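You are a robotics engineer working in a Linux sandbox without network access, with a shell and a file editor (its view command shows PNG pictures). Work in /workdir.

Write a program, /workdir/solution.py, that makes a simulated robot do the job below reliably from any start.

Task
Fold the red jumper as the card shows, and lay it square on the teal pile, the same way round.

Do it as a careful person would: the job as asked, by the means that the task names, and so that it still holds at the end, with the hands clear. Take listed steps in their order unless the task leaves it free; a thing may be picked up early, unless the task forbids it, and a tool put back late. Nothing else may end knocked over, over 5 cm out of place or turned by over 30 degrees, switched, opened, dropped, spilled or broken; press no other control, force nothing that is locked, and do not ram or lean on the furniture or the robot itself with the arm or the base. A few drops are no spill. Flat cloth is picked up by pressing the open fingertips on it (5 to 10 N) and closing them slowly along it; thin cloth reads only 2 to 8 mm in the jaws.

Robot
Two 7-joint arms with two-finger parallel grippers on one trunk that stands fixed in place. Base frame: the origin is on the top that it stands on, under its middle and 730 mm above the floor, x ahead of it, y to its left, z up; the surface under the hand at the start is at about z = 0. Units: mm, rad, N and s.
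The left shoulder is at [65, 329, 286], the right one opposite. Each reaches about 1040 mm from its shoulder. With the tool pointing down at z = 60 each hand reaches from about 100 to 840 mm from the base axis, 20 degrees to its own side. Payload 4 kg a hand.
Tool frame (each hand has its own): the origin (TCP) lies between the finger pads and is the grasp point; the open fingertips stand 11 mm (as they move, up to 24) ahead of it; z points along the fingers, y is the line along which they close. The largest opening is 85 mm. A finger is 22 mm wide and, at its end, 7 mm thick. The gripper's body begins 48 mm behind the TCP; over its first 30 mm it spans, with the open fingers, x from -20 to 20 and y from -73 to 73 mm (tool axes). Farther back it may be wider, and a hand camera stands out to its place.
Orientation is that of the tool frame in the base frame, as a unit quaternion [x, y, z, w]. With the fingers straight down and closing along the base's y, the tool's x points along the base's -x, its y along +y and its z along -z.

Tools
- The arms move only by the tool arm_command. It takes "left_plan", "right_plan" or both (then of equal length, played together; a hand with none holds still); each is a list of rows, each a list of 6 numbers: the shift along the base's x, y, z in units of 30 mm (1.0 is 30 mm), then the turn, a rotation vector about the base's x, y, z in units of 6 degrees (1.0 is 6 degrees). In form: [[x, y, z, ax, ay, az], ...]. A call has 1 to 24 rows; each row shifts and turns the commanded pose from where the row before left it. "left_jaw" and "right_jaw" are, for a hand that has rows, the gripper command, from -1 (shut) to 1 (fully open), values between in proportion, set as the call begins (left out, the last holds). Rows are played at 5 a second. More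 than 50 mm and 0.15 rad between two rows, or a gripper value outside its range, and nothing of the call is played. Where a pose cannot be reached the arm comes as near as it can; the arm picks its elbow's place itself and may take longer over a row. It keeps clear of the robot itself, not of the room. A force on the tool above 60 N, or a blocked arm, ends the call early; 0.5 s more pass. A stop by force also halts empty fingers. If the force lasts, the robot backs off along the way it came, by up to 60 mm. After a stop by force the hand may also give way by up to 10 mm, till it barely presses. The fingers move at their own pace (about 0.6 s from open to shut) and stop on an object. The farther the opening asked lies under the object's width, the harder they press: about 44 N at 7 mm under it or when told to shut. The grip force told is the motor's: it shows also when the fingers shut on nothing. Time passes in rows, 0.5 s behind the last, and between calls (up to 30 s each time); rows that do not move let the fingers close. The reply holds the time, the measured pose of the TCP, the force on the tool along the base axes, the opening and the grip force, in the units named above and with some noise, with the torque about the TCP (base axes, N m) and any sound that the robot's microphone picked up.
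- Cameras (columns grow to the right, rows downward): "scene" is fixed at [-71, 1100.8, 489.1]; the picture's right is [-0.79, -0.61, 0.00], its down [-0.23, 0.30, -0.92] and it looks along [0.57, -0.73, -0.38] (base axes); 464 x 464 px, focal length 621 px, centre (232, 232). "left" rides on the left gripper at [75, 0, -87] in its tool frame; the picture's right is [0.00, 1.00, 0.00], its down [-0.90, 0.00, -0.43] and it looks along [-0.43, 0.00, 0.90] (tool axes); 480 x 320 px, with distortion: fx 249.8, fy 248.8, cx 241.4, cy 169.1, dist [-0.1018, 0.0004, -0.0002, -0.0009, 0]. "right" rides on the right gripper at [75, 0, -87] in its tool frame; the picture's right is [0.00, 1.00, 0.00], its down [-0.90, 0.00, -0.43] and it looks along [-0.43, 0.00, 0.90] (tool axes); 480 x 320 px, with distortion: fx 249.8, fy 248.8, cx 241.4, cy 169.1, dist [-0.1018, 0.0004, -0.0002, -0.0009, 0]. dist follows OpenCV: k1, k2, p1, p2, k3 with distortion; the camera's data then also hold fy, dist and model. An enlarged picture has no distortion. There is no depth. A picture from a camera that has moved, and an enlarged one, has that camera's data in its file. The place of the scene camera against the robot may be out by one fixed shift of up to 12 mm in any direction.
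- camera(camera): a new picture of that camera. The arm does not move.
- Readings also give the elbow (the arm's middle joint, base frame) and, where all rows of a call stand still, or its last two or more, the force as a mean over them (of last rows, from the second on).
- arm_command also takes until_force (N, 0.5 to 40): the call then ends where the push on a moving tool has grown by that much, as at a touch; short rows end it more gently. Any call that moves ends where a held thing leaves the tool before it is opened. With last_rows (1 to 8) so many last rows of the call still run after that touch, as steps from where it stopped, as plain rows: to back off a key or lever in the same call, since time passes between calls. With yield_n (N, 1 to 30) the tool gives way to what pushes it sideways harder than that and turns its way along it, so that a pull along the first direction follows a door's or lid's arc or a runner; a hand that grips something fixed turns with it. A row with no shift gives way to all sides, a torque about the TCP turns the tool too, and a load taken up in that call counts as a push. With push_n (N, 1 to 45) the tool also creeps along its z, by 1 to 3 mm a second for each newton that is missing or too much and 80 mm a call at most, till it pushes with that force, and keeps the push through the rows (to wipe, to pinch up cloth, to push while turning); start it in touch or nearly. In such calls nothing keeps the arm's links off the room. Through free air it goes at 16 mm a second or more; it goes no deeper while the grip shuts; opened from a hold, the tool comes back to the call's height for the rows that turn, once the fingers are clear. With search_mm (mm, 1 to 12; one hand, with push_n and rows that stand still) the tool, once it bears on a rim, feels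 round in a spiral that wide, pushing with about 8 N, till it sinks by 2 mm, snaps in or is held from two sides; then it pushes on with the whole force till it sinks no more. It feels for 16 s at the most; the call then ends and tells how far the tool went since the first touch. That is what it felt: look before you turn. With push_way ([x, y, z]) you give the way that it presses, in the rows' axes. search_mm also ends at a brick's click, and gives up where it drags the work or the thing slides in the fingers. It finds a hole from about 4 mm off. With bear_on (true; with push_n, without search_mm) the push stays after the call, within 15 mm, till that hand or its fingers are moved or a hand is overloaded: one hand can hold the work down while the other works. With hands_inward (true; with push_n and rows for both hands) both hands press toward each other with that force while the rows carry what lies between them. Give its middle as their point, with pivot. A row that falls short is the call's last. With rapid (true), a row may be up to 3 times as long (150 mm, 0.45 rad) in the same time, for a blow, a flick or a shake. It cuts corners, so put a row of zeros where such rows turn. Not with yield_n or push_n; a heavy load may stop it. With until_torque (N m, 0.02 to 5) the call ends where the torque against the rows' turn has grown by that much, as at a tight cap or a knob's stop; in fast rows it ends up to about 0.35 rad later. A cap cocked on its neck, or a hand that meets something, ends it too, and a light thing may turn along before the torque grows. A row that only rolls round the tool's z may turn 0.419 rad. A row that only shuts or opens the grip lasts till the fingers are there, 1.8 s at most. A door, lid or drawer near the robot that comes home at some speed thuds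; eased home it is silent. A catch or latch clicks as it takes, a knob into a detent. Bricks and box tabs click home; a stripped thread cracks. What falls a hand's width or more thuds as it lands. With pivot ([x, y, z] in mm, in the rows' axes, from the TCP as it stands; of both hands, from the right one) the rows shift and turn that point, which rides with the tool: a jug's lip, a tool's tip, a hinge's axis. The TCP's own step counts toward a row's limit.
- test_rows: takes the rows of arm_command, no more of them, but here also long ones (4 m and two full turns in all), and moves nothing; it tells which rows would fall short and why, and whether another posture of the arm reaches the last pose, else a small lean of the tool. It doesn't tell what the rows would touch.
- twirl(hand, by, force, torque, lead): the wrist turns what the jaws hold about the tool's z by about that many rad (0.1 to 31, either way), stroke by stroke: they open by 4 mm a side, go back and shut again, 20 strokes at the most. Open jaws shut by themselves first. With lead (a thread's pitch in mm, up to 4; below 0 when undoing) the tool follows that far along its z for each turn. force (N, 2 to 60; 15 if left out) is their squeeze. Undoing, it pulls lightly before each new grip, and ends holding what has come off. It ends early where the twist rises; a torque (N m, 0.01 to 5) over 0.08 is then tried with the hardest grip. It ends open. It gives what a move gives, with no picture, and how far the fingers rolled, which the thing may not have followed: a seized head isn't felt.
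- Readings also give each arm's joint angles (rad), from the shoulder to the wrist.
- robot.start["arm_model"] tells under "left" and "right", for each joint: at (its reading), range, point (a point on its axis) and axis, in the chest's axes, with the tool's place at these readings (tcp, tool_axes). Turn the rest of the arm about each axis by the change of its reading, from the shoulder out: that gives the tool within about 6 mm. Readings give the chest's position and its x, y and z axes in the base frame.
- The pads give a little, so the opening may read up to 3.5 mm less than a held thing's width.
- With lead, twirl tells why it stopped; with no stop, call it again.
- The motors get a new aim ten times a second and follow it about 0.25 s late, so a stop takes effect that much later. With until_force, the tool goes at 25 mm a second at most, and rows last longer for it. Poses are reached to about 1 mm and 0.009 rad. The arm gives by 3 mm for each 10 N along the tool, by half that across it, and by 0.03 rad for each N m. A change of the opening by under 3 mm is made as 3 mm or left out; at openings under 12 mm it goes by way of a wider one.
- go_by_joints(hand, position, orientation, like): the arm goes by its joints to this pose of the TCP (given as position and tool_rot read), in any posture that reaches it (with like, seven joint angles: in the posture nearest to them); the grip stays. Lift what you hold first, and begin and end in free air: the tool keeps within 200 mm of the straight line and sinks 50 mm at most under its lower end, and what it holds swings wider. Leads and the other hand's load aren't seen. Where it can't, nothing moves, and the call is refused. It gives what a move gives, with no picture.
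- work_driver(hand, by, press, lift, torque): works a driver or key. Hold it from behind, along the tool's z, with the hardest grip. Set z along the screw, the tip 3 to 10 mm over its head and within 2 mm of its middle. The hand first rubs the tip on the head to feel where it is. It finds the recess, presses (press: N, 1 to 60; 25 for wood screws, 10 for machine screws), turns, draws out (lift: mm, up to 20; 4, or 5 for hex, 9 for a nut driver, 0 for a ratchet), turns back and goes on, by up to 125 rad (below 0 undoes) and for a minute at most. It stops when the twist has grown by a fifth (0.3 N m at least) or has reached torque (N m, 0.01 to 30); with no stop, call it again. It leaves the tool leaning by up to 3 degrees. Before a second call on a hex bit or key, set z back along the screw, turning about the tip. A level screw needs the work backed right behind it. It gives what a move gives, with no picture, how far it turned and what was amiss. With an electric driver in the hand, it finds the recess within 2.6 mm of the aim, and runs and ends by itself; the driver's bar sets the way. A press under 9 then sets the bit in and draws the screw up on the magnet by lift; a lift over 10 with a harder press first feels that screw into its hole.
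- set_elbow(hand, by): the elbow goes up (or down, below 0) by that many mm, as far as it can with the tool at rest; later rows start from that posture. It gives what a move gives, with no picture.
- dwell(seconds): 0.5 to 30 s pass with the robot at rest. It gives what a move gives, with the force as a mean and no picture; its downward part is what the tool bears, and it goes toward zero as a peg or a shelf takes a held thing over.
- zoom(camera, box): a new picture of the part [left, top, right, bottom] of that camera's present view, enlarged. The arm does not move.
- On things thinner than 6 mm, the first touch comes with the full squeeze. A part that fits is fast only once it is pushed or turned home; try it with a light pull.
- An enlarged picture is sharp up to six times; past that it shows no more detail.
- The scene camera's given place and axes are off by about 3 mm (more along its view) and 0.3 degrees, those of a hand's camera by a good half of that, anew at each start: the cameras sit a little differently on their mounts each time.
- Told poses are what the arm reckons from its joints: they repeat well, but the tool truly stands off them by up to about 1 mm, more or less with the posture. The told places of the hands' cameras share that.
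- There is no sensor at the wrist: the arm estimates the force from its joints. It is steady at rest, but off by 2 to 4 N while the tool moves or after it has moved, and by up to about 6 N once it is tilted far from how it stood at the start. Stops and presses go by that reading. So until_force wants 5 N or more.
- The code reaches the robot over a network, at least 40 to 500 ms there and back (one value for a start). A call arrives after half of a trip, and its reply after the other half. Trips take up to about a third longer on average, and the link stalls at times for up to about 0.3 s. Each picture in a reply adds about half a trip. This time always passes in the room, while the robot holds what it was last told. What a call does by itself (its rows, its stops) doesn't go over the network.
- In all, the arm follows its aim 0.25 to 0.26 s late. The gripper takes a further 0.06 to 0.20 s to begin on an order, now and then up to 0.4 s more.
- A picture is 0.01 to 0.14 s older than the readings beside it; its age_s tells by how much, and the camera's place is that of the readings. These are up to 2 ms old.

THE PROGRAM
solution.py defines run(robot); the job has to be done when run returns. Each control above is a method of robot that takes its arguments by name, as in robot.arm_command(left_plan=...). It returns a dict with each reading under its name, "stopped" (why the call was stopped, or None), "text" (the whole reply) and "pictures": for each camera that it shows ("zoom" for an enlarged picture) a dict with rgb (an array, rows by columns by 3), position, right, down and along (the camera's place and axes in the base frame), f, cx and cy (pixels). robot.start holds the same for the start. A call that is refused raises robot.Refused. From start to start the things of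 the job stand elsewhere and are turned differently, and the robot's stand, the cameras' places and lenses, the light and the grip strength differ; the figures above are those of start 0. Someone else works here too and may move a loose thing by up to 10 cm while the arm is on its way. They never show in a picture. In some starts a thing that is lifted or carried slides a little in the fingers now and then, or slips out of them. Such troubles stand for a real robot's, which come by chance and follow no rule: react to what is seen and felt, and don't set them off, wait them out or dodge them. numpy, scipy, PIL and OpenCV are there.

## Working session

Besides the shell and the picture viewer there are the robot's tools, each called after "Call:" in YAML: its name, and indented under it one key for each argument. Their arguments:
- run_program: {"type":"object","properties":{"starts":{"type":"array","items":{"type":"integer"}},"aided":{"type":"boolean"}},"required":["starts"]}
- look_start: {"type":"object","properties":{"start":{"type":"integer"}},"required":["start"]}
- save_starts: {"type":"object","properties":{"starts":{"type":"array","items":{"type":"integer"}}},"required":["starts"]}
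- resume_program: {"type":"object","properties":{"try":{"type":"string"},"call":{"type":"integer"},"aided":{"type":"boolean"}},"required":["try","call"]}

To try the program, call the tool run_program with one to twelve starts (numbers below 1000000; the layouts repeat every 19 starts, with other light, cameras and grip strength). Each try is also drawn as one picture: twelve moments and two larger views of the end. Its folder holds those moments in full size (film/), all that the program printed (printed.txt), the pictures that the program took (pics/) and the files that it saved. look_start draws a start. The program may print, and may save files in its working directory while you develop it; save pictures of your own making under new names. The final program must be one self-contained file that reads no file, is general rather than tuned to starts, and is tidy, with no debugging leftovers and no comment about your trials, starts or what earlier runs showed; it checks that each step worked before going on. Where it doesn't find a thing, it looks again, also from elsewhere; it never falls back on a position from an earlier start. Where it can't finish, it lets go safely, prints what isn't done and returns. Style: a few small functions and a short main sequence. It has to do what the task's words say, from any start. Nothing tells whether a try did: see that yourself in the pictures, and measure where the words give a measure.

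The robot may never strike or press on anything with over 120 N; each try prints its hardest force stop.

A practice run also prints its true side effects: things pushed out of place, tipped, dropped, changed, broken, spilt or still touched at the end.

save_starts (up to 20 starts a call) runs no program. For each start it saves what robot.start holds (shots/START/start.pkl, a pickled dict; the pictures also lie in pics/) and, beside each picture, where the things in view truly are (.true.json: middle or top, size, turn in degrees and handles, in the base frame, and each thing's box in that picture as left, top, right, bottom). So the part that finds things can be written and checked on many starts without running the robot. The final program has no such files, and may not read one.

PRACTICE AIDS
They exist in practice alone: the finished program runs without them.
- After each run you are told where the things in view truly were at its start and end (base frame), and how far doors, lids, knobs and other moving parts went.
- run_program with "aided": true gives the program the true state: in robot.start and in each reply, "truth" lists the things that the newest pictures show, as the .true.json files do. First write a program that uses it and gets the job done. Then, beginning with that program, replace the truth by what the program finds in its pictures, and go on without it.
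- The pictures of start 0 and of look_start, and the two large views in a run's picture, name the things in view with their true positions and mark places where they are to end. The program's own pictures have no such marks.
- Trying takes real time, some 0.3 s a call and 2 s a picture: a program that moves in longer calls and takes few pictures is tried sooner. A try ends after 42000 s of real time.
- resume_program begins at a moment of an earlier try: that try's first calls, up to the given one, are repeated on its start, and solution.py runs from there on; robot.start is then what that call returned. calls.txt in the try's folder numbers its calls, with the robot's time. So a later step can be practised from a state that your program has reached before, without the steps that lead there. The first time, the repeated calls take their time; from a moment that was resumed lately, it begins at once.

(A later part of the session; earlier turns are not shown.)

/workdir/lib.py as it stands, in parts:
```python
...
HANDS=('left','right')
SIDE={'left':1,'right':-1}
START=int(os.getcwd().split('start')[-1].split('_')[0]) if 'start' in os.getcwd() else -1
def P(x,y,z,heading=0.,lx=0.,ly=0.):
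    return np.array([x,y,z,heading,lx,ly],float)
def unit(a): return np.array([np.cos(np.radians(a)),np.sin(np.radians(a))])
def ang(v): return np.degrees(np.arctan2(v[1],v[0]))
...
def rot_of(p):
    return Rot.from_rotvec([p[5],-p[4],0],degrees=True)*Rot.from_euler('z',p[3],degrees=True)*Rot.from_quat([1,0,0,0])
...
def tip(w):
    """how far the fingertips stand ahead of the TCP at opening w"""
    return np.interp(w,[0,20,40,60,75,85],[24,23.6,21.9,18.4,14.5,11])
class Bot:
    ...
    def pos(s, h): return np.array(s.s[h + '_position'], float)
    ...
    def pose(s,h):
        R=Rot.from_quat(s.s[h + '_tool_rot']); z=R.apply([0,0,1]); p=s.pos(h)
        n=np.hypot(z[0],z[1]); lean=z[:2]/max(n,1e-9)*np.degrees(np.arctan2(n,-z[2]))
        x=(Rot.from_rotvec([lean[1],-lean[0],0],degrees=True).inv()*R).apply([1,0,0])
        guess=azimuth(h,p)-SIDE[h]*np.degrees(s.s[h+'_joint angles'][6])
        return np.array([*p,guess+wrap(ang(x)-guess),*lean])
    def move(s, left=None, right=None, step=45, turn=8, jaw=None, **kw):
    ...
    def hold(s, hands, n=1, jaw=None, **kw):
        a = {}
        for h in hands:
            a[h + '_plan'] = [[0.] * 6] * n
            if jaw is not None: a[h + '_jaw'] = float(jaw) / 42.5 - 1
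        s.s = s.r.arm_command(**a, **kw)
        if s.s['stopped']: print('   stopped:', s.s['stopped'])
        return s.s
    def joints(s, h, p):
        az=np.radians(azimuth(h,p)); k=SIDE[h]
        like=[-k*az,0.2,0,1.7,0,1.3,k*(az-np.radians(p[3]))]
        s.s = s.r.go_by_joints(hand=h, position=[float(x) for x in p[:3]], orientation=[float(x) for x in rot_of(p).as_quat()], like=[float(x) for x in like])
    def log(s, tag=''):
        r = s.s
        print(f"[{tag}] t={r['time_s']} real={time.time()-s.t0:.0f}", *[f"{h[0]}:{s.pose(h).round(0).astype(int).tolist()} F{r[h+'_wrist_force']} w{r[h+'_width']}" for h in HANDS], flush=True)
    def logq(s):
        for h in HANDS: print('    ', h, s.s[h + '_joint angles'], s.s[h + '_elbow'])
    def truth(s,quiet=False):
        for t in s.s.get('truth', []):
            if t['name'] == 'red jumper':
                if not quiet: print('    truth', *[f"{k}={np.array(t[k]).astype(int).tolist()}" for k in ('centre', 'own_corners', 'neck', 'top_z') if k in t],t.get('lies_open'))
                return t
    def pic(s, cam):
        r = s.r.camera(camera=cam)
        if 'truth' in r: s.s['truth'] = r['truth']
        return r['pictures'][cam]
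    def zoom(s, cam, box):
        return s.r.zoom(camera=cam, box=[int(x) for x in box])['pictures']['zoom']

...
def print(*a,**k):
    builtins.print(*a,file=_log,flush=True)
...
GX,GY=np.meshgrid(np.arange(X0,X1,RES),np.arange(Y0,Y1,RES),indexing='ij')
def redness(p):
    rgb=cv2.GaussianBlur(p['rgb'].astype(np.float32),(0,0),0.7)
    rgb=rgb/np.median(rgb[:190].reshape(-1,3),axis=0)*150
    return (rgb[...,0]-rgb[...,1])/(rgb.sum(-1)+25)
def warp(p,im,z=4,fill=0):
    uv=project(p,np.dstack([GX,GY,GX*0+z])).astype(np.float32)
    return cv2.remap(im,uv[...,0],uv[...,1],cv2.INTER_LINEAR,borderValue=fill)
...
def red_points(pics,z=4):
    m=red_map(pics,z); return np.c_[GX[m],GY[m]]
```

View /workdir/my/m.png

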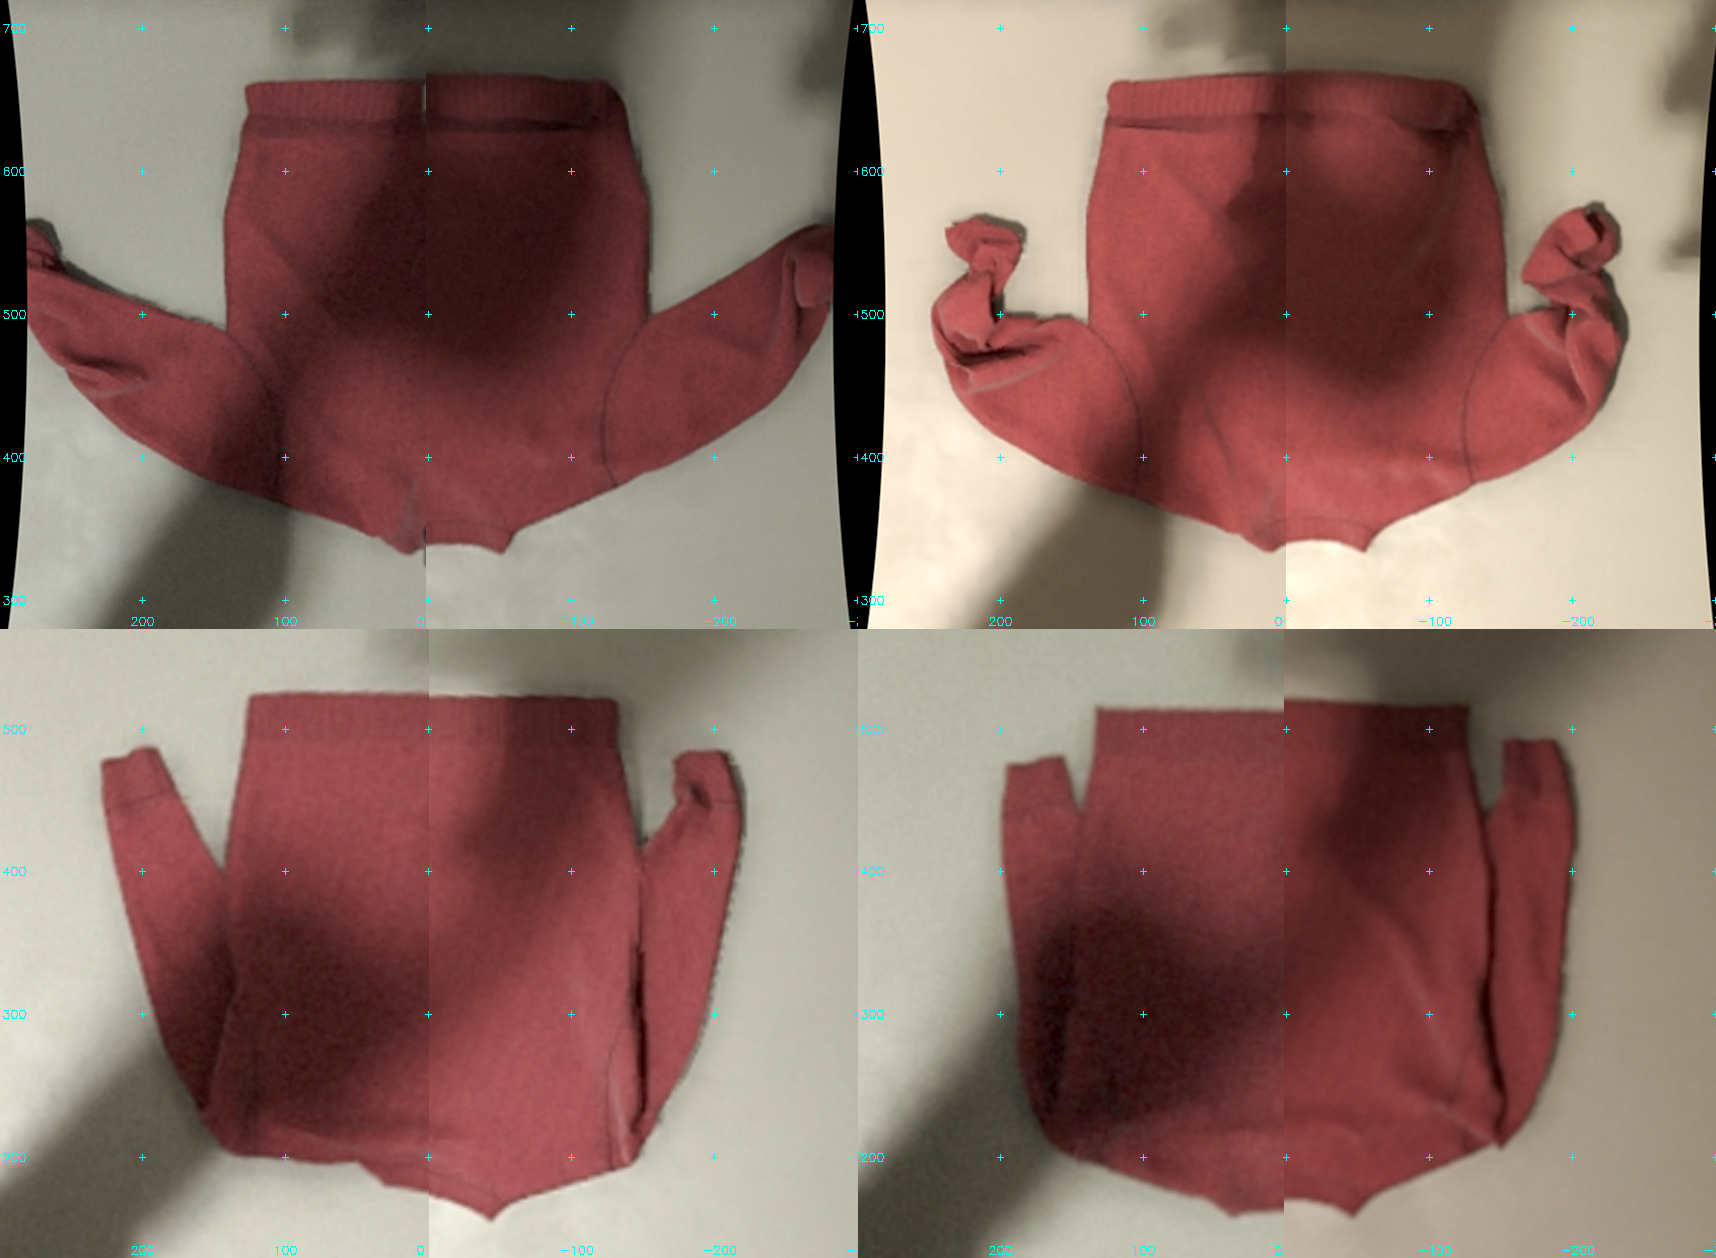

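```bash
cd /workdir
cat >> lib.py <<'EOF'

class Frame:
    def __init__(s,o,a): s.o=np.array(o,float); s.a=a; s.R=np.array([unit(a),unit(a+90)])
    def w(s,u,v): return s.o+np.array([u,v])@s.R
    def loc(s,p): return (np.asarray(p)[...,:2]-s.o)@s.R.T
def hull_points(pics,z=4):
    m=np.min([warp(p,redness(p),z,1.0) for p in pics],axis=0)>0.17
    seen=np.any([warp(p,redness(p),z,0)>0.17 for p in pics],axis=0)
    m=cv2.morphologyEx((m&seen).astype(np.uint8),cv2.MORPH_CLOSE,np.ones((3,3),np.uint8))
    n,lab,st,_=cv2.connectedComponentsWithStats(m); m=lab==1+np.argmax(st[1:,4])
    return np.c_[GX[m],GY[m]]
def edge(q,axis,sign,lo,hi):
    """median outer limit of points along axis, over the band lo..hi of the other axis"""
    o=q[:,1-axis]; r=[(sign*q[(o>=a)&(o<a+4),axis]).max() for a in np.arange(min(lo,hi),max(lo,hi),4) if ((o>=a)&(o<a+4)).any()]
    return sign*(np.median(r)+0.7) if r else np.nan
def tips(xy,z,heading,lean=(0,0),W=0):
    """TCP pose that puts the middle between the fingertips at xy, z"""
    p=P(xy[0],xy[1],z,heading,*lean); p[:3]-=tip(W)*rot_of(p).apply([0,0,1]); return p
def pinch_pose(xy,inward,heading,W,tilt=0,side=(0,0),z=0.):
    lean=tilt*unit(inward)+np.array(side)
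    return tips(xy,z+(W/2+7)*np.sin(np.radians(abs(tilt)))+11*np.sin(np.radians(np.hypot(*side))),heading,lean,W)
EOF
cat > solution.py <<'EOF'
import sys; sys.path.insert(0,'/workdir')
from lib import *
def look(b,tag,x=320):
    W={}
    for h in HANDS:
        p=b.pose(h); k=SIDE[h]; up=p.copy(); up[2]=max(p[2],120)
        W[h]=[up,P(min(p[0],400),130*k if abs(p[1])<130 else p[1],max(p[2],190),90*k),P(x,140*k,410,90*k,0,6*k)]
    b.move(**W,step=49,jaw=40); b.log(tag)
    pics=[b.pic('left'), b.pic('right')]; b.pic('scene'); return pics,b.truth()
def pinch(b,G,W=40,shift=None,pics=False):
    b.move(**{h:[P(G[h][0],G[h][1],min(b.pos(h)[2],190),*G[h][3:]),G[h]+P(0,0,50)] for h in G},jaw=W,step=49)
    b.move(**G,step=25); b.log('down'); b.truth()
    if shift is None: b.hold(list(G),1,jaw=0)
    else: b.move(**{h:[G[h]+P(*shift,1),G[h]+P(*shift,2),G[h]+P(*shift,3)] for h in G},jaw=0,step=12)
    b.log('shut'); b.truth()
    if pics: b.pic('scene')
def release(b,hands,W=30):
    b.hold(hands,1,jaw=W); b.log('open')
def hem_frame(pts,F):
    for _ in range(2):
        q=F.loc(pts); a,c=edge(q,0,1,-100,-40),edge(q,0,1,40,100); u=(a+c)/2
        l,r=edge(q,1,1,u-20,u-6),edge(q,1,-1,u-20,u-6)
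        F=Frame(F.w(u-355,(l+r)/2),F.a+np.degrees(np.arctan2(a-c,140)))
    return F
def arc(src,dst,z1,rise,heading,lean0,lean1,n=6):
    out=[]
    for f in np.linspace(0,1,n+1)[1:]:
        c=(1-np.cos(np.pi*f))/2
        out.append(tips(src+(dst-src)*c,z1*c+rise*np.sin(np.pi*f),heading,np.array(lean0)*(1-c)+np.array(lean1)*c))
    return out
def run(robot):
    b=Bot(robot); t=b.truth(); V=((START-17)//19)%12
    method='ABD'[V%3]; sync=(V//3)%2; big=V//6; print('variant',method,'sync',sync,'big',big)
    oc=np.array(t['own_corners']); c=np.array(t['centre'])
    b.joints('right',P(300,-100,250,0)); b.joints('left',P(330,330,250,0))
    G={}
    for h,q in zip(HANDS,oc[:2]):
        d=(q-c)[:2]; d/=np.linalg.norm(d)
        G[h]=tips(q[:2]-12*d,1,ang(d),W=30)
    pinch(b,G,30)
    def both(*way,hd=90,**kw):
        b.move(left=[P(x,s,z,hd) for x,s,z in way],right=[P(x,-s,z,-hd) for x,s,z in way],**kw)
    b.move(left=[G['left']+P(0,0,100),P(400,330,220,90),P(330,335,330,90),P(300,335,200,90),P(400,320,90,90),P(500,270,40,90)],right=[G['right']+P(0,0,100),P(400,-100,220,-60),P(330,-335,330,-90),P(300,-335,200,-90),P(400,-320,90,-90),P(500,-270,40,-90)],step=49); b.log('laid')
    release(b,HANDS,40)
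    pics,t=look(b,'look1')
    pts=red_points(pics); mid=np.median(pts[:,1]); pts=pts[abs(pts[:,1]-mid)<180]
    hem={h:pts[np.argmax(pts@[-1,0.6*SIDE[h]])] for h in HANDS}; print('hem',hem)
    G={h:tips(hem[h]+[8,-16*SIDE[h]],1,90*SIDE[h],W=36) for h in HANDS}
    pinch(b,G,36)
    s=np.linalg.norm(G['left'][:2]-G['right'][:2])/2; x0=(G['left'][0]+G['right'][0])/2
    both((x0+60,s,120),(x0+200,s,195),(x0+330,s,140),(x0+420,s,32),step=49); b.log('flipped')
    release(b,HANDS,36)
    pics,t=look(b,'look2')
    pts=red_points(pics); F=hem_frame(pts,Frame((300,0),0)); q=F.loc(pts)
    s=[135,118][big]
    G={h:tips(F.w(edge(q,0,-1,SIDE[h]*(s-8),SIDE[h]*(s+8))+15,SIDE[h]*s),1,0,W=28) for h in HANDS}
    pinch(b,G,28)
    b.move(**{h:[P(x,s*SIDE[h],z,0,l) for x,z,l in [(350,180,0),(410,400,0),(620,400,55),(620,350,55),(450,200,25),(235,32,0)]] for h in HANDS},step=49); b.log('laid')
    release(b,HANDS,28)
    pics,t=look(b,'look3')
    pts=red_points(pics); F=hem_frame(pts,Frame((200,0),0)); q=F.loc(pts); print('frame',F.o,F.a,'top',q[:,0].min())
    cuff={}
    for k in (1,-1):
        z=q[(k*q[:,1]>145)&(q[:,0]>200)]; u=z[:,0].max(); outer=edge(q,1,k,u-25,u-10); cuff[k]=(u,outer-21*k); print('cuff',k,cuff[k])
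    if method=='B':
        G={h:pinch_pose(F.w(cuff[SIDE[h]][0]-8,cuff[SIDE[h]][1]+3*SIDE[h]),F.a+180,F.a+90*SIDE[h],28,z=1) for h in HANDS}
        pinch(b,G,28)
        b.move(**{h:[G[h]+P(-10,0,40),tips(F.w(290,120*SIDE[h]),40,G[h][3]),tips(F.w(306,118*SIDE[h]),9,G[h][3])] for h in HANDS},step=30)
        release(b,HANDS,24)
        pics,t=look(b,'look3b'); q=F.loc(red_points(pics))
    for k in (1,-1):
        near,far=('left','right') if k>0 else ('right','left')
        inward=F.a-90*k
        e0=edge(q,1,k,45,60)
        uf={'A':340,'B':305,'D':298}[method]; e1=edge(q,1,k,uf-8,uf+8)
        W=36; a0=26; a1=26; W1=W
        if method=='D': a1=max(26,k*e1-137+18); W1=min(84,a1+8)
        print('side',k,e0,e1,a1)
        hd={near:F.a,far:F.a+180*k}
        G={near:pinch_pose(F.w(52,e0-k*(a0-W/2)),inward,hd[near],W,6,-8*unit(F.a)),far:pinch_pose(F.w(uf,e1-k*(a1-W1/2)),inward,hd[far],W1,6)}
        for h in HANDS:
            b.move(**{h:P(G[h][0]+(30 if h==near else -60),G[h][1] if h==near else -k*60,230,*G[h][3:])},step=49) if h==near else None
        b.move(**{far:[P(380,-k*100,220,hd[far]),P(G[far][0],G[far][1],150,*G[far][3:])]},step=49)
        pinch(b,G,{near:W,far:W1},shift=unit(inward)*W/2 if sync else None); b.logq()
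        way={}
        for h,u,v in ((near,52,e0-k*a0),(far,uf,e1-k*a1)):
            r=k*v-83; dst=F.w(u,k*(83-r)); src=F.w(u,v)
            way[h]=arc(src,dst,14,r+4,hd[h],G[h][4:],-20*unit(inward)+(0 if h==far else -8*unit(F.a)))
        b.move(**way,step=30); b.log('folded'); b.pic('scene')
        release(b,HANDS,30)
        b.move(**{h:b.pose(h)+P(0,0,100) for h in HANDS},step=49)
        b.move(**{far:P(420,-k*160,190,90*SIDE[far]),near:P(280,k*140,190,90*SIDE[near])},step=49)
        pics,t=look(b,'side'); q=F.loc(hull_points(pics,6))
        print('edges',[(round(edge(q,1,1,u,u+20)),round(edge(q,1,-1,u,u+20))) for u in (40,100,160,220,280,325)],'ends',q[:,0].min(),q[:,0].max())
    mid=(edge(q,1,1,280,340)+edge(q,1,-1,280,340))/2; top=q[abs(q[:,1])<60,0].min(); end=edge(q,0,1,-60,60)
    a,W,tilt=[(30,40,8),(52,62,8),(30,44,35),(52,66,30)][V//3]
    G={h:pinch_pose(F.w(end-a+W/2,mid+50*SIDE[h]),F.a+180,F.a+90*SIDE[h],W,tilt,-12*SIDE[h]*unit(F.a+90)) for h in HANDS}
    pinch(b,G,W,shift=unit(F.a+180)*W/2 if sync else None); b.logq()
    u1=top+6+a; r=(end-a-u1)/2
    b.move(**{h:arc(F.w(end-a,mid+50*SIDE[h]),F.w(u1,mid+50*SIDE[h]),22,r*0.85,G[h][3],G[h][4:],10*unit(F.a)-12*SIDE[h]*unit(F.a+90),8) for h in HANDS},step=35); b.log('hem'); b.pic('scene')
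    release(b,HANDS,40)
    pics,t=look(b,'hemmed'); q=F.loc(hull_points(pics,10))
    mid=(edge(q,1,1,100,160)+edge(q,1,-1,100,160))/2; end=edge(q,0,1,mid-40,mid+40); print('package',q.min(0),q.max(0),mid,end)
    a,W,tilt=[(35,50,20),(40,60,45)][big]
    G={'left':pinch_pose(F.w(end-a+W/2,mid),F.a+180,F.a+90,W,tilt)}
    b.move(right=P(300,-250,300,-90),step=49)
    pinch(b,G,W); b.pic('left')
    T=Frame((329,684),-25); hd=T.a+90
    src=F.w(end-a,mid)
    b.move(left=[tips(src+[-30,0],70,F.a+90,G['left'][4:]/2),tips(src+[-110,0],170,F.a+90),tips(src+[-110,20],250,F.a+90)],step=35); b.log('lifted'); b.pic('scene'); b.pic('right'); b.truth()
    b.move(left=[tips([330,400],250,hd),tips(T.w(95,0),235,hd),tips(T.w(85,0),195,hd),tips(T.w(20,0),140,hd,15*unit(T.a)),tips(T.w(-93+a,0),66,hd,35*unit(T.a))],step=35); b.log('placed'); b.pic('scene'); b.truth()
    release(b,['left'],45)
    p=b.pose('left'); b.move(left=[p+P(*(-40*unit(T.a)),30),p+P(*(-40*unit(T.a)),120),P(330,620,300,hd)],step=35); b.log('end'); b.pic('left'); b.pic('scene'); b.truth()
    b.zoom('left',[120,20,360,180])
EOF
python3 -c "import ast;ast.parse(open('solution.py').read())"
```

```text
(no output)
```

```bash
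cd /workdir && cat lib.py
```

```text
import os, time, pickle, numpy as np, cv2
from scipy.spatial.transform import Rotation as Rot
HANDS=('left','right')
SIDE={'left':1,'right':-1}
START=int(os.getcwd().split('start')[-1].split('_')[0]) if 'start' in os.getcwd() else -1
def P(x,y,z,heading=0.,lx=0.,ly=0.):
    return np.array([x,y,z,heading,lx,ly],float)
def unit(a): return np.array([np.cos(np.radians(a)),np.sin(np.radians(a))])
def ang(v): return np.degrees(np.arctan2(v[1],v[0]))
def wrap(a,period=360): return (a+period/2)%period-period/2
def rot_of(p):
    return Rot.from_rotvec([p[5],-p[4],0],degrees=True)*Rot.from_euler('z',p[3],degrees=True)*Rot.from_quat([1,0,0,0])
def azimuth(h,p): return ang([p[0]-60,p[1]-330*SIDE[h]])
def tip(w):
    """how far the fingertips stand ahead of the TCP at opening w"""
    return np.interp(w,[0,20,40,60,75,85],[24,23.6,21.9,18.4,14.5,11])
class Bot:
    def __init__(s, robot):
        s.r = robot; s.s = robot.start; s.t0 = time.time(); s.n=0
        if 'left_position' not in s.s: s.s = robot.dwell(seconds=0.5)
    def pos(s, h): return np.array(s.s[h + '_position'], float)
    def width(s,h): return s.s[h+'_width']
    def pose(s,h):
        R=Rot.from_quat(s.s[h + '_tool_rot']); z=R.apply([0,0,1]); p=s.pos(h)
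        n=np.hypot(z[0],z[1]); lean=z[:2]/max(n,1e-9)*np.degrees(np.arctan2(n,-z[2]))
        x=(Rot.from_rotvec([lean[1],-lean[0],0],degrees=True).inv()*R).apply([1,0,0])
        guess=azimuth(h,p)-SIDE[h]*np.degrees(s.s[h+'_joint angles'][6])
        return np.array([*p,guess+wrap(ang(x)-guess),*lean])
    def move(s, left=None, right=None, step=45, turn=8, jaw=None, **kw):
        ways = {h: np.vstack([s.pose(h),np.array(w,float).reshape(-1,6)]) for h, w in (('left', left), ('right', right)) if w is not None}
        n=np.max([np.maximum(np.linalg.norm(np.diff(w[:,:3],axis=0),axis=1)/step,np.linalg.norm(np.diff(w[:,3:],axis=0),axis=1)/turn) for w in ways.values()],axis=0)
        n=np.maximum(1,np.ceil(n-1e-6)).astype(int)
        rows={}
        for h,w in ways.items():
            pts=np.vstack([w[:1]]+[np.linspace(a,b,k+1)[1:] for a,b,k in zip(w,w[1:],n)])
            Rs=[rot_of(p) for p in pts]
            rows[h]=[[*map(float,(b[:3]-a[:3])/30),*map(float,(B*A.inv()).as_rotvec(degrees=True)/6)] for a,b,A,B in zip(pts,pts[1:],Rs,Rs[1:])]
        N = int(sum(n)); parts = -(-N // 24); size = -(-N // parts)
        for i in range(0, N, size):
            a = {h + '_plan': rows[h][i:i + size] for h in rows}
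            if jaw is not None:
                for h in rows:
                    j = jaw.get(h) if isinstance(jaw, dict) else jaw
                    if j is not None: a[h + '_jaw'] = float(j) / 42.5 - 1
            s.s = s.r.arm_command(**a, **kw)
            if s.s['stopped']:
                print('   stopped:', s.s['stopped']); break
        return s.s
    def hold(s, hands, n=1, jaw=None, **kw):
        a = {}
        for h in hands:
            a[h + '_plan'] = [[0.] * 6] * n
            if jaw is not None: a[h + '_jaw'] = float(jaw) / 42.5 - 1
        s.s = s.r.arm_command(**a, **kw)
        if s.s['stopped']: print('   stopped:', s.s['stopped'])
        return s.s
    def joints(s, h, p):
        az=np.radians(azimuth(h,p)); k=SIDE[h]
        like=[-k*az,0.2,0,1.7,0,1.3,k*(az-np.radians(p[3]))]
        s.s = s.r.go_by_joints(hand=h, position=[float(x) for x in p[:3]], orientation=[float(x) for x in rot_of(p).as_quat()], like=[float(x) for x in like])
    def log(s, tag=''):
        r = s.s
        print(f"[{tag}] t={r['time_s']} real={time.time()-s.t0:.0f}", *[f"{h[0]}:{s.pose(h).round(0).astype(int).tolist()} F{r[h+'_wrist_force']} w{r[h+'_width']}" for h in HANDS], flush=True)
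    def logq(s):
        for h in HANDS: print('    ', h, s.s[h + '_joint angles'], s.s[h + '_elbow'])
    def truth(s,quiet=False):
        for t in s.s.get('truth', []):
            if t['name'] == 'red jumper':
                if not quiet: print('    truth', *[f"{k}={np.array(t[k]).astype(int).tolist()}" for k in ('centre', 'own_corners', 'neck', 'top_z') if k in t],t.get('lies_open'))
                return t
    def pic(s, cam):
        r = s.r.camera(camera=cam)
        if 'truth' in r: s.s['truth'] = r['truth']
        return r['pictures'][cam]
    def zoom(s, cam, box):
        return s.r.zoom(camera=cam, box=[int(x) for x in box])['pictures']['zoom']

from vis import project, rays, ground
import builtins
_log=open('log.txt','a') if START>=0 else None
def print(*a,**k):
    builtins.print(*a,file=_log,flush=True)
RES=2.0; X0,X1,Y0,Y1=40,780,-640,860
GX,GY=np.meshgrid(np.arange(X0,X1,RES),np.arange(Y0,Y1,RES),indexing='ij')
def redness(p):
    rgb=cv2.GaussianBlur(p['rgb'].astype(np.float32),(0,0),0.7)
    rgb=rgb/np.median(rgb[:190].reshape(-1,3),axis=0)*150
    return (rgb[...,0]-rgb[...,1])/(rgb.sum(-1)+25)
def warp(p,im,z=4,fill=0):
    uv=project(p,np.dstack([GX,GY,GX*0+z])).astype(np.float32)
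    return cv2.remap(im,uv[...,0],uv[...,1],cv2.INTER_LINEAR,borderValue=fill)
def red_map(pics,z=4):
    m=np.any([warp(p,redness(p),z)>0.17 for p in pics],axis=0).astype(np.uint8)
    m=cv2.morphologyEx(m,cv2.MORPH_CLOSE,np.ones((5,5),np.uint8))
    n,lab,st,_=cv2.connectedComponentsWithStats(m)
    return lab==1+np.argmax(st[1:,4])
def red_points(pics,z=4):
    m=red_map(pics,z); return np.c_[GX[m],GY[m]]

class Frame:
    def __init__(s,o,a): s.o=np.array(o,float); s.a=a; s.R=np.array([unit(a),unit(a+90)])
    def w(s,u,v): return s.o+np.array([u,v])@s.R
    def loc(s,p): return (np.asarray(p)[...,:2]-s.o)@s.R.T
def hull_points(pics,z=4):
    m=np.min([warp(p,redness(p),z,1.0) for p in pics],axis=0)>0.17
    seen=np.any([warp(p,redness(p),z,0)>0.17 for p in pics],axis=0)
    m=cv2.morphologyEx((m&seen).astype(np.uint8),cv2.MORPH_CLOSE,np.ones((3,3),np.uint8))
    n,lab,st,_=cv2.connectedComponentsWithStats(m); m=lab==1+np.argmax(st[1:,4])
    return np.c_[GX[m],GY[m]]
def edge(q,axis,sign,lo,hi):
    """median outer limit of points along axis, over the band lo..hi of the other axis"""
    o=q[:,1-axis]; r=[(sign*q[(o>=a)&(o<a+4),axis]).max() for a in np.arange(min(lo,hi),max(lo,hi),4) if ((o>=a)&(o<a+4)).any()]
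    return sign*(np.median(r)+0.7) if r else np.nan
def tips(xy,z,heading,lean=(0,0),W=0):
    """TCP pose that puts the middle between the fingertips at xy, z"""
    p=P(xy[0],xy[1],z,heading,*lean); p[:3]-=tip(W)*rot_of(p).apply([0,0,1]); return p
def pinch_pose(xy,inward,heading,W,tilt=0,side=(0,0),z=0.):
    lean=tilt*unit(inward)+np.array(side)
    return tips(xy,z+(W/2+7)*np.sin(np.radians(abs(tilt)))+11*np.sin(np.radians(np.hypot(*side))),heading,lean,W)
```

```bash
cd /workdir && cat solution.py && ls runs && cat vis.py my/tops.py my/mont.py
```

```text
import sys; sys.path.insert(0,'/workdir')
from lib import *
def look(b,tag,x=320):
    W={}
    for h in HANDS:
        p=b.pose(h); k=SIDE[h]; up=p.copy(); up[2]=max(p[2],120)
        W[h]=[up,P(min(p[0],400),130*k if abs(p[1])<130 else p[1],max(p[2],190),90*k),P(x,140*k,410,90*k,0,6*k)]
    b.move(**W,step=49,jaw=40); b.log(tag)
    pics=[b.pic('left'), b.pic('right')]; b.pic('scene'); return pics,b.truth()
def pinch(b,G,W=40,shift=None,pics=False):
    b.move(**{h:[P(G[h][0],G[h][1],min(b.pos(h)[2],190),*G[h][3:]),G[h]+P(0,0,50)] for h in G},jaw=W,step=49)
    b.move(**G,step=25); b.log('down'); b.truth()
    if shift is None: b.hold(list(G),1,jaw=0)
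    else: b.move(**{h:[G[h]+P(*shift,1),G[h]+P(*shift,2),G[h]+P(*shift,3)] for h in G},jaw=0,step=12)
    b.log('shut'); b.truth()
    if pics: b.pic('scene')
def release(b,hands,W=30):
    b.hold(hands,1,jaw=W); b.log('open')
def hem_frame(pts,F):
    for _ in range(2):
        q=F.loc(pts); a,c=edge(q,0,1,-100,-40),edge(q,0,1,40,100); u=(a+c)/2
        l,r=edge(q,1,1,u-20,u-6),edge(q,1,-1,u-20,u-6)
        F=Frame(F.w(u-355,(l+r)/2),F.a+np.degrees(np.arctan2(a-c,140)))
    return F
def arc(src,dst,z1,rise,heading,lean0,lean1,n=6):
    out=[]
    for f in np.linspace(0,1,n+1)[1:]:
        c=(1-np.cos(np.pi*f))/2
        out.append(tips(src+(dst-src)*c,z1*c+rise*np.sin(np.pi*f),heading,np.array(lean0)*(1-c)+np.array(lean1)*c))
    return out
def run(robot):
    b=Bot(robot); t=b.truth(); V=((START-17)//19)%12
    method='ABD'[V%3]; sync=(V//3)%2; big=V//6; print('variant',method,'sync',sync,'big',big)
    oc=np.array(t['own_corners']); c=np.array(t['centre'])
    b.joints('right',P(300,-100,250,0)); b.joints('left',P(330,330,250,0))
    G={}
    for h,q in zip(HANDS,oc[:2]):
        d=(q-c)[:2]; d/=np.linalg.norm(d)
        G[h]=tips(q[:2]-12*d,1,ang(d),W=30)
    pinch(b,G,30)
    def both(*way,hd=90,**kw):
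        b.move(left=[P(x,s,z,hd) for x,s,z in way],right=[P(x,-s,z,-hd) for x,s,z in way],**kw)
    b.move(left=[G['left']+P(0,0,100),P(400,330,220,90),P(330,335,330,90),P(300,335,200,90),P(400,320,90,90),P(500,270,40,90)],right=[G['right']+P(0,0,100),P(400,-100,220,-60),P(330,-335,330,-90),P(300,-335,200,-90),P(400,-320,90,-90),P(500,-270,40,-90)],step=49); b.log('laid')
    release(b,HANDS,40)
    pics,t=look(b,'look1')
    pts=red_points(pics); mid=np.median(pts[:,1]); pts=pts[abs(pts[:,1]-mid)<180]
    hem={h:pts[np.argmax(pts@[-1,0.6*SIDE[h]])] for h in HANDS}; print('hem',hem)
    G={h:tips(hem[h]+[8,-16*SIDE[h]],1,90*SIDE[h],W=36) for h in HANDS}
    pinch(b,G,36)
    s=np.linalg.norm(G['left'][:2]-G['right'][:2])/2; x0=(G['left'][0]+G['right'][0])/2
    both((x0+60,s,120),(x0+200,s,195),(x0+330,s,140),(x0+420,s,32),step=49); b.log('flipped')
    release(b,HANDS,36)
    pics,t=look(b,'look2')
    pts=red_points(pics); F=hem_frame(pts,Frame((300,0),0)); q=F.loc(pts)
    s=[135,118][big]
    G={h:tips(F.w(edge(q,0,-1,SIDE[h]*(s-8),SIDE[h]*(s+8))+15,SIDE[h]*s),1,0,W=28) for h in HANDS}
    pinch(b,G,28)
    b.move(**{h:[P(x,s*SIDE[h],z,0,l) for x,z,l in [(350,180,0),(410,400,0),(620,400,55),(620,350,55),(450,200,25),(235,32,0)]] for h in HANDS},step=49); b.log('laid')
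    release(b,HANDS,28)
    pics,t=look(b,'look3')
    pts=red_points(pics); F=hem_frame(pts,Frame((200,0),0)); q=F.loc(pts); print('frame',F.o,F.a,'top',q[:,0].min())
    cuff={}
    for k in (1,-1):
        z=q[(k*q[:,1]>145)&(q[:,0]>200)]; u=z[:,0].max(); outer=edge(q,1,k,u-25,u-10); cuff[k]=(u,outer-21*k); print('cuff',k,cuff[k])
    if method=='B':
        G={h:pinch_pose(F.w(cuff[SIDE[h]][0]-8,cuff[SIDE[h]][1]+3*SIDE[h]),F.a+180,F.a+90*SIDE[h],28,z=1) for h in HANDS}
        pinch(b,G,28)
        b.move(**{h:[G[h]+P(-10,0,40),tips(F.w(290,120*SIDE[h]),40,G[h][3]),tips(F.w(306,118*SIDE[h]),9,G[h][3])] for h in HANDS},step=30)
        release(b,HANDS,24)
        pics,t=look(b,'look3b'); q=F.loc(red_points(pics))
    for k in (1,-1):
        near,far=('left','right') if k>0 else ('right','left')
        inward=F.a-90*k
        e0=edge(q,1,k,45,60)
        uf={'A':340,'B':305,'D':298}[method]; e1=edge(q,1,k,uf-8,uf+8)
        W=36; a0=26; a1=26; W1=W
        if method=='D': a1=max(26,k*e1-137+18); W1=min(84,a1+8)
        print('side',k,e0,e1,a1)
        hd={near:F.a,far:F.a+180*k}
        G={near:pinch_pose(F.w(52,e0-k*(a0-W/2)),inward,hd[near],W,6,-8*unit(F.a)),far:pinch_pose(F.w(uf,e1-k*(a1-W1/2)),inward,hd[far],W1,6)}
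        for h in HANDS:
            b.move(**{h:P(G[h][0]+(30 if h==near else -60),G[h][1] if h==near else -k*60,230,*G[h][3:])},step=49) if h==near else None
        b.move(**{far:[P(380,-k*100,220,hd[far]),P(G[far][0],G[far][1],150,*G[far][3:])]},step=49)
        pinch(b,G,{near:W,far:W1},shift=unit(inward)*W/2 if sync else None); b.logq()
        way={}
        for h,u,v in ((near,52,e0-k*a0),(far,uf,e1-k*a1)):
            r=k*v-83; dst=F.w(u,k*(83-r)); src=F.w(u,v)
            way[h]=arc(src,dst,14,r+4,hd[h],G[h][4:],-20*unit(inward)+(0 if h==far else -8*unit(F.a)))
        b.move(**way,step=30); b.log('folded'); b.pic('scene')
        release(b,HANDS,30)
        b.move(**{h:b.pose(h)+P(0,0,100) for h in HANDS},step=49)
        b.move(**{far:P(420,-k*160,190,90*SIDE[far]),near:P(280,k*140,190,90*SIDE[near])},step=49)
        pics,t=look(b,'side'); q=F.loc(hull_points(pics,6))
        print('edges',[(round(edge(q,1,1,u,u+20)),round(edge(q,1,-1,u,u+20))) for u in (40,100,160,220,280,325)],'ends',q[:,0].min(),q[:,0].max())
    mid=(edge(q,1,1,280,340)+edge(q,1,-1,280,340))/2; top=q[abs(q[:,1])<60,0].min(); end=edge(q,0,1,-60,60)
    a,W,tilt=[(30,40,8),(52,62,8),(30,44,35),(52,66,30)][V//3]
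    G={h:pinch_pose(F.w(end-a+W/2,mid+50*SIDE[h]),F.a+180,F.a+90*SIDE[h],W,tilt,-12*SIDE[h]*unit(F.a+90)) for h in HANDS}
    pinch(b,G,W,shift=unit(F.a+180)*W/2 if sync else None); b.logq()
    u1=top+6+a; r=(end-a-u1)/2
    b.move(**{h:arc(F.w(end-a,mid+50*SIDE[h]),F.w(u1,mid+50*SIDE[h]),22,r*0.85,G[h][3],G[h][4:],10*unit(F.a)-12*SIDE[h]*unit(F.a+90),8) for h in HANDS},step=35); b.log('hem'); b.pic('scene')
    release(b,HANDS,40)
    pics,t=look(b,'hemmed'); q=F.loc(hull_points(pics,10))
    mid=(edge(q,1,1,100,160)+edge(q,1,-1,100,160))/2; end=edge(q,0,1,mid-40,mid+40); print('package',q.min(0),q.max(0),mid,end)
    a,W,tilt=[(35,50,20),(40,60,45)][big]
    G={'left':pinch_pose(F.w(end-a+W/2,mid),F.a+180,F.a+90,W,tilt)}
    b.move(right=P(300,-250,300,-90),step=49)
    pinch(b,G,W); b.pic('left')
    T=Frame((329,684),-25); hd=T.a+90
    src=F.w(end-a,mid)
    b.move(left=[tips(src+[-30,0],70,F.a+90,G['left'][4:]/2),tips(src+[-110,0],170,F.a+90),tips(src+[-110,20],250,F.a+90)],step=35); b.log('lifted'); b.pic('scene'); b.pic('right'); b.truth()
    b.move(left=[tips([330,400],250,hd),tips(T.w(95,0),235,hd),tips(T.w(85,0),195,hd),tips(T.w(20,0),140,hd,15*unit(T.a)),tips(T.w(-93+a,0),66,hd,35*unit(T.a))],step=35); b.log('placed'); b.pic('scene'); b.truth()
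    release(b,['left'],45)
    p=b.pose('left'); b.move(left=[p+P(*(-40*unit(T.a)),30),p+P(*(-40*unit(T.a)),120),P(330,620,300,hd)],step=35); b.log('end'); b.pic('left'); b.pic('scene'); b.truth()
    b.zoom('left',[120,20,360,180])
002_start1
003_start0
004_start0
005_start0
006_start0
006_start11
006_start16
006_start5
007_start111
007_start16
007_start35
007_start54
007_start73
007_start92
008_start112
008_start131
008_start150
008_start17
008_start36
008_start55
008_start74
008_start93
import json, glob, os, numpy as np, cv2
def load(f):
    j=json.load(open(f[:-4]+'.json')); p={k:(np.array(v) if isinstance(v,list) else v) for k,v in j.items()}
    p['rgb']=cv2.imread(f)[...,::-1].copy(); return p
def project(p, X):
    d=np.asarray(X,float)-p['position']; z=np.maximum(d@p['along'],1e-3)
    x=d@p['right']/z; y=d@p['down']/z
    if 'dist' in p:
        k1,k2,p1,p2,k3=p['dist']; r=np.minimum(x*x+y*y,2.5); g=1+r*(k1+r*(k2+r*k3))
        x,y=x*g+2*p1*x*y+p2*(r+2*x*x), y*g+p1*(r+2*y*y)+2*p2*x*y
    return np.stack([p['cx']+p['f']*x,p['cy']+p.get('fy',p['f'])*y],-1)
def rays(p, uv):
    K=np.array([[p['f'],0,p['cx']],[0,p.get('fy',p['f']),p['cy']],[0,0,1]])
    n=cv2.undistortPoints(np.asarray(uv,float).reshape(-1,1,2),K,np.array(p.get('dist',np.zeros(5)),float)).reshape(-1,2)
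    return n[:,:1]*p['right']+n[:,1:]*p['down']+p['along']
def ground(p,uv,z=0):
    d=rays(p,uv); return p['position']+d*((z-p['position'][2])/d[:,2:])
def ortho(p, x0=50,x1=750,y0=-550,y1=450, z=3, res=1.0, grid=True):
    xs=np.arange(x1,x0,-res); ys=np.arange(y1,y0,-res)
    X=np.stack(np.broadcast_arrays(xs[:,None],ys[None,:],float(z)),-1)
    uv=project(p,X).astype(np.float32)
    im=cv2.remap(p['rgb'],uv[...,0],uv[...,1],cv2.INTER_CUBIC)[...,::-1].copy()
    if grid:
        for x in range(int(np.ceil(x0/100))*100,int(x1),100):
            for y in range(int(np.ceil(y0/100))*100,int(y1),100):
                c=(int((y1-y)/res),int((x1-x)/res)); cv2.drawMarker(im,c,(255,255,0),cv2.MARKER_CROSS,7,1)
            cv2.putText(im,str(x),(2,int((x1-x)/res)+4),0,0.4,(255,255,0),1)
        for y in range(int(np.ceil(y0/100))*100,int(y1),100): cv2.putText(im,str(y),(int((y1-y)/res)-12,im.shape[0]-4),0,0.4,(255,255,0),1)
    return im
import sys,glob; sys.path.insert(0,'/workdir'); sys.path.insert(0,'/workdir/my')
from vis import *; from mont import mont
def pairs(run):
    fs=sorted(glob.glob(run+'/pics/*_left.png')); out=[]
    for f in fs[1:]:
        n=int(os.path.basename(f)[:3]); g=f'{run}/pics/{n+1:03d}_right.png'
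        if os.path.exists(g):
            l,r=load(f),load(g)
            if l['position'][2]>330: out.append((l,r))
    return out
def both(l,r,x0=100,x1=720,y0=-400,y1=400,res=1.6,z=4):
    a=ortho(l,x0,x1,y0,y1,z,res); b=ortho(r,x0,x1,y0,y1,z,res); c=int((y1-(l['position'][1]+r['position'][1])/2)/res)
    a[:,c:]=b[:,c:]; return a
if __name__=='__main__':
    ims=[]
    for run in sys.argv[2:]:
        for l,r in pairs(run):
            im=both(l,r,res=2.0); cv2.putText(im,run.split('/')[-1],(30,14),0,0.5,(0,255,255),1); ims.append(im)
    mont(ims,'/workdir/my/m.png',int(sys.argv[1]))
import sys, cv2, numpy as np
def mont(files, out, cols=3, scale=1.0, label=True):
    ims=[cv2.imread(f) if isinstance(f,str) else f for f in files]
    ims=[cv2.resize(i,None,fx=scale,fy=scale,interpolation=cv2.INTER_CUBIC if scale>1 else cv2.INTER_AREA) for i in ims]
    h=max(i.shape[0] for i in ims); w=max(i.shape[1] for i in ims)
    rows=(len(ims)+cols-1)//cols
    M=np.zeros((rows*h,cols*w,3),np.uint8)
    for k,i in enumerate(ims):
        r,c=divmod(k,cols)
        M[r*h:r*h+i.shape[0],c*w:c*w+i.shape[1]]=i
        if label and isinstance(files[k],str):
            p=files[k].split('/')
            cv2.putText(M,(p[1]+' ' if len(p)>2 else '')+p[-1][:-4],(c*w+4,r*h+14),0,0.45,(0,255,255),1,cv2.LINE_AA)
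    cv2.imwrite(out,M)
if __name__=='__main__':
    mont(sys.argv[4:],sys.argv[1],int(sys.argv[2]),float(sys.argv[3]))
```

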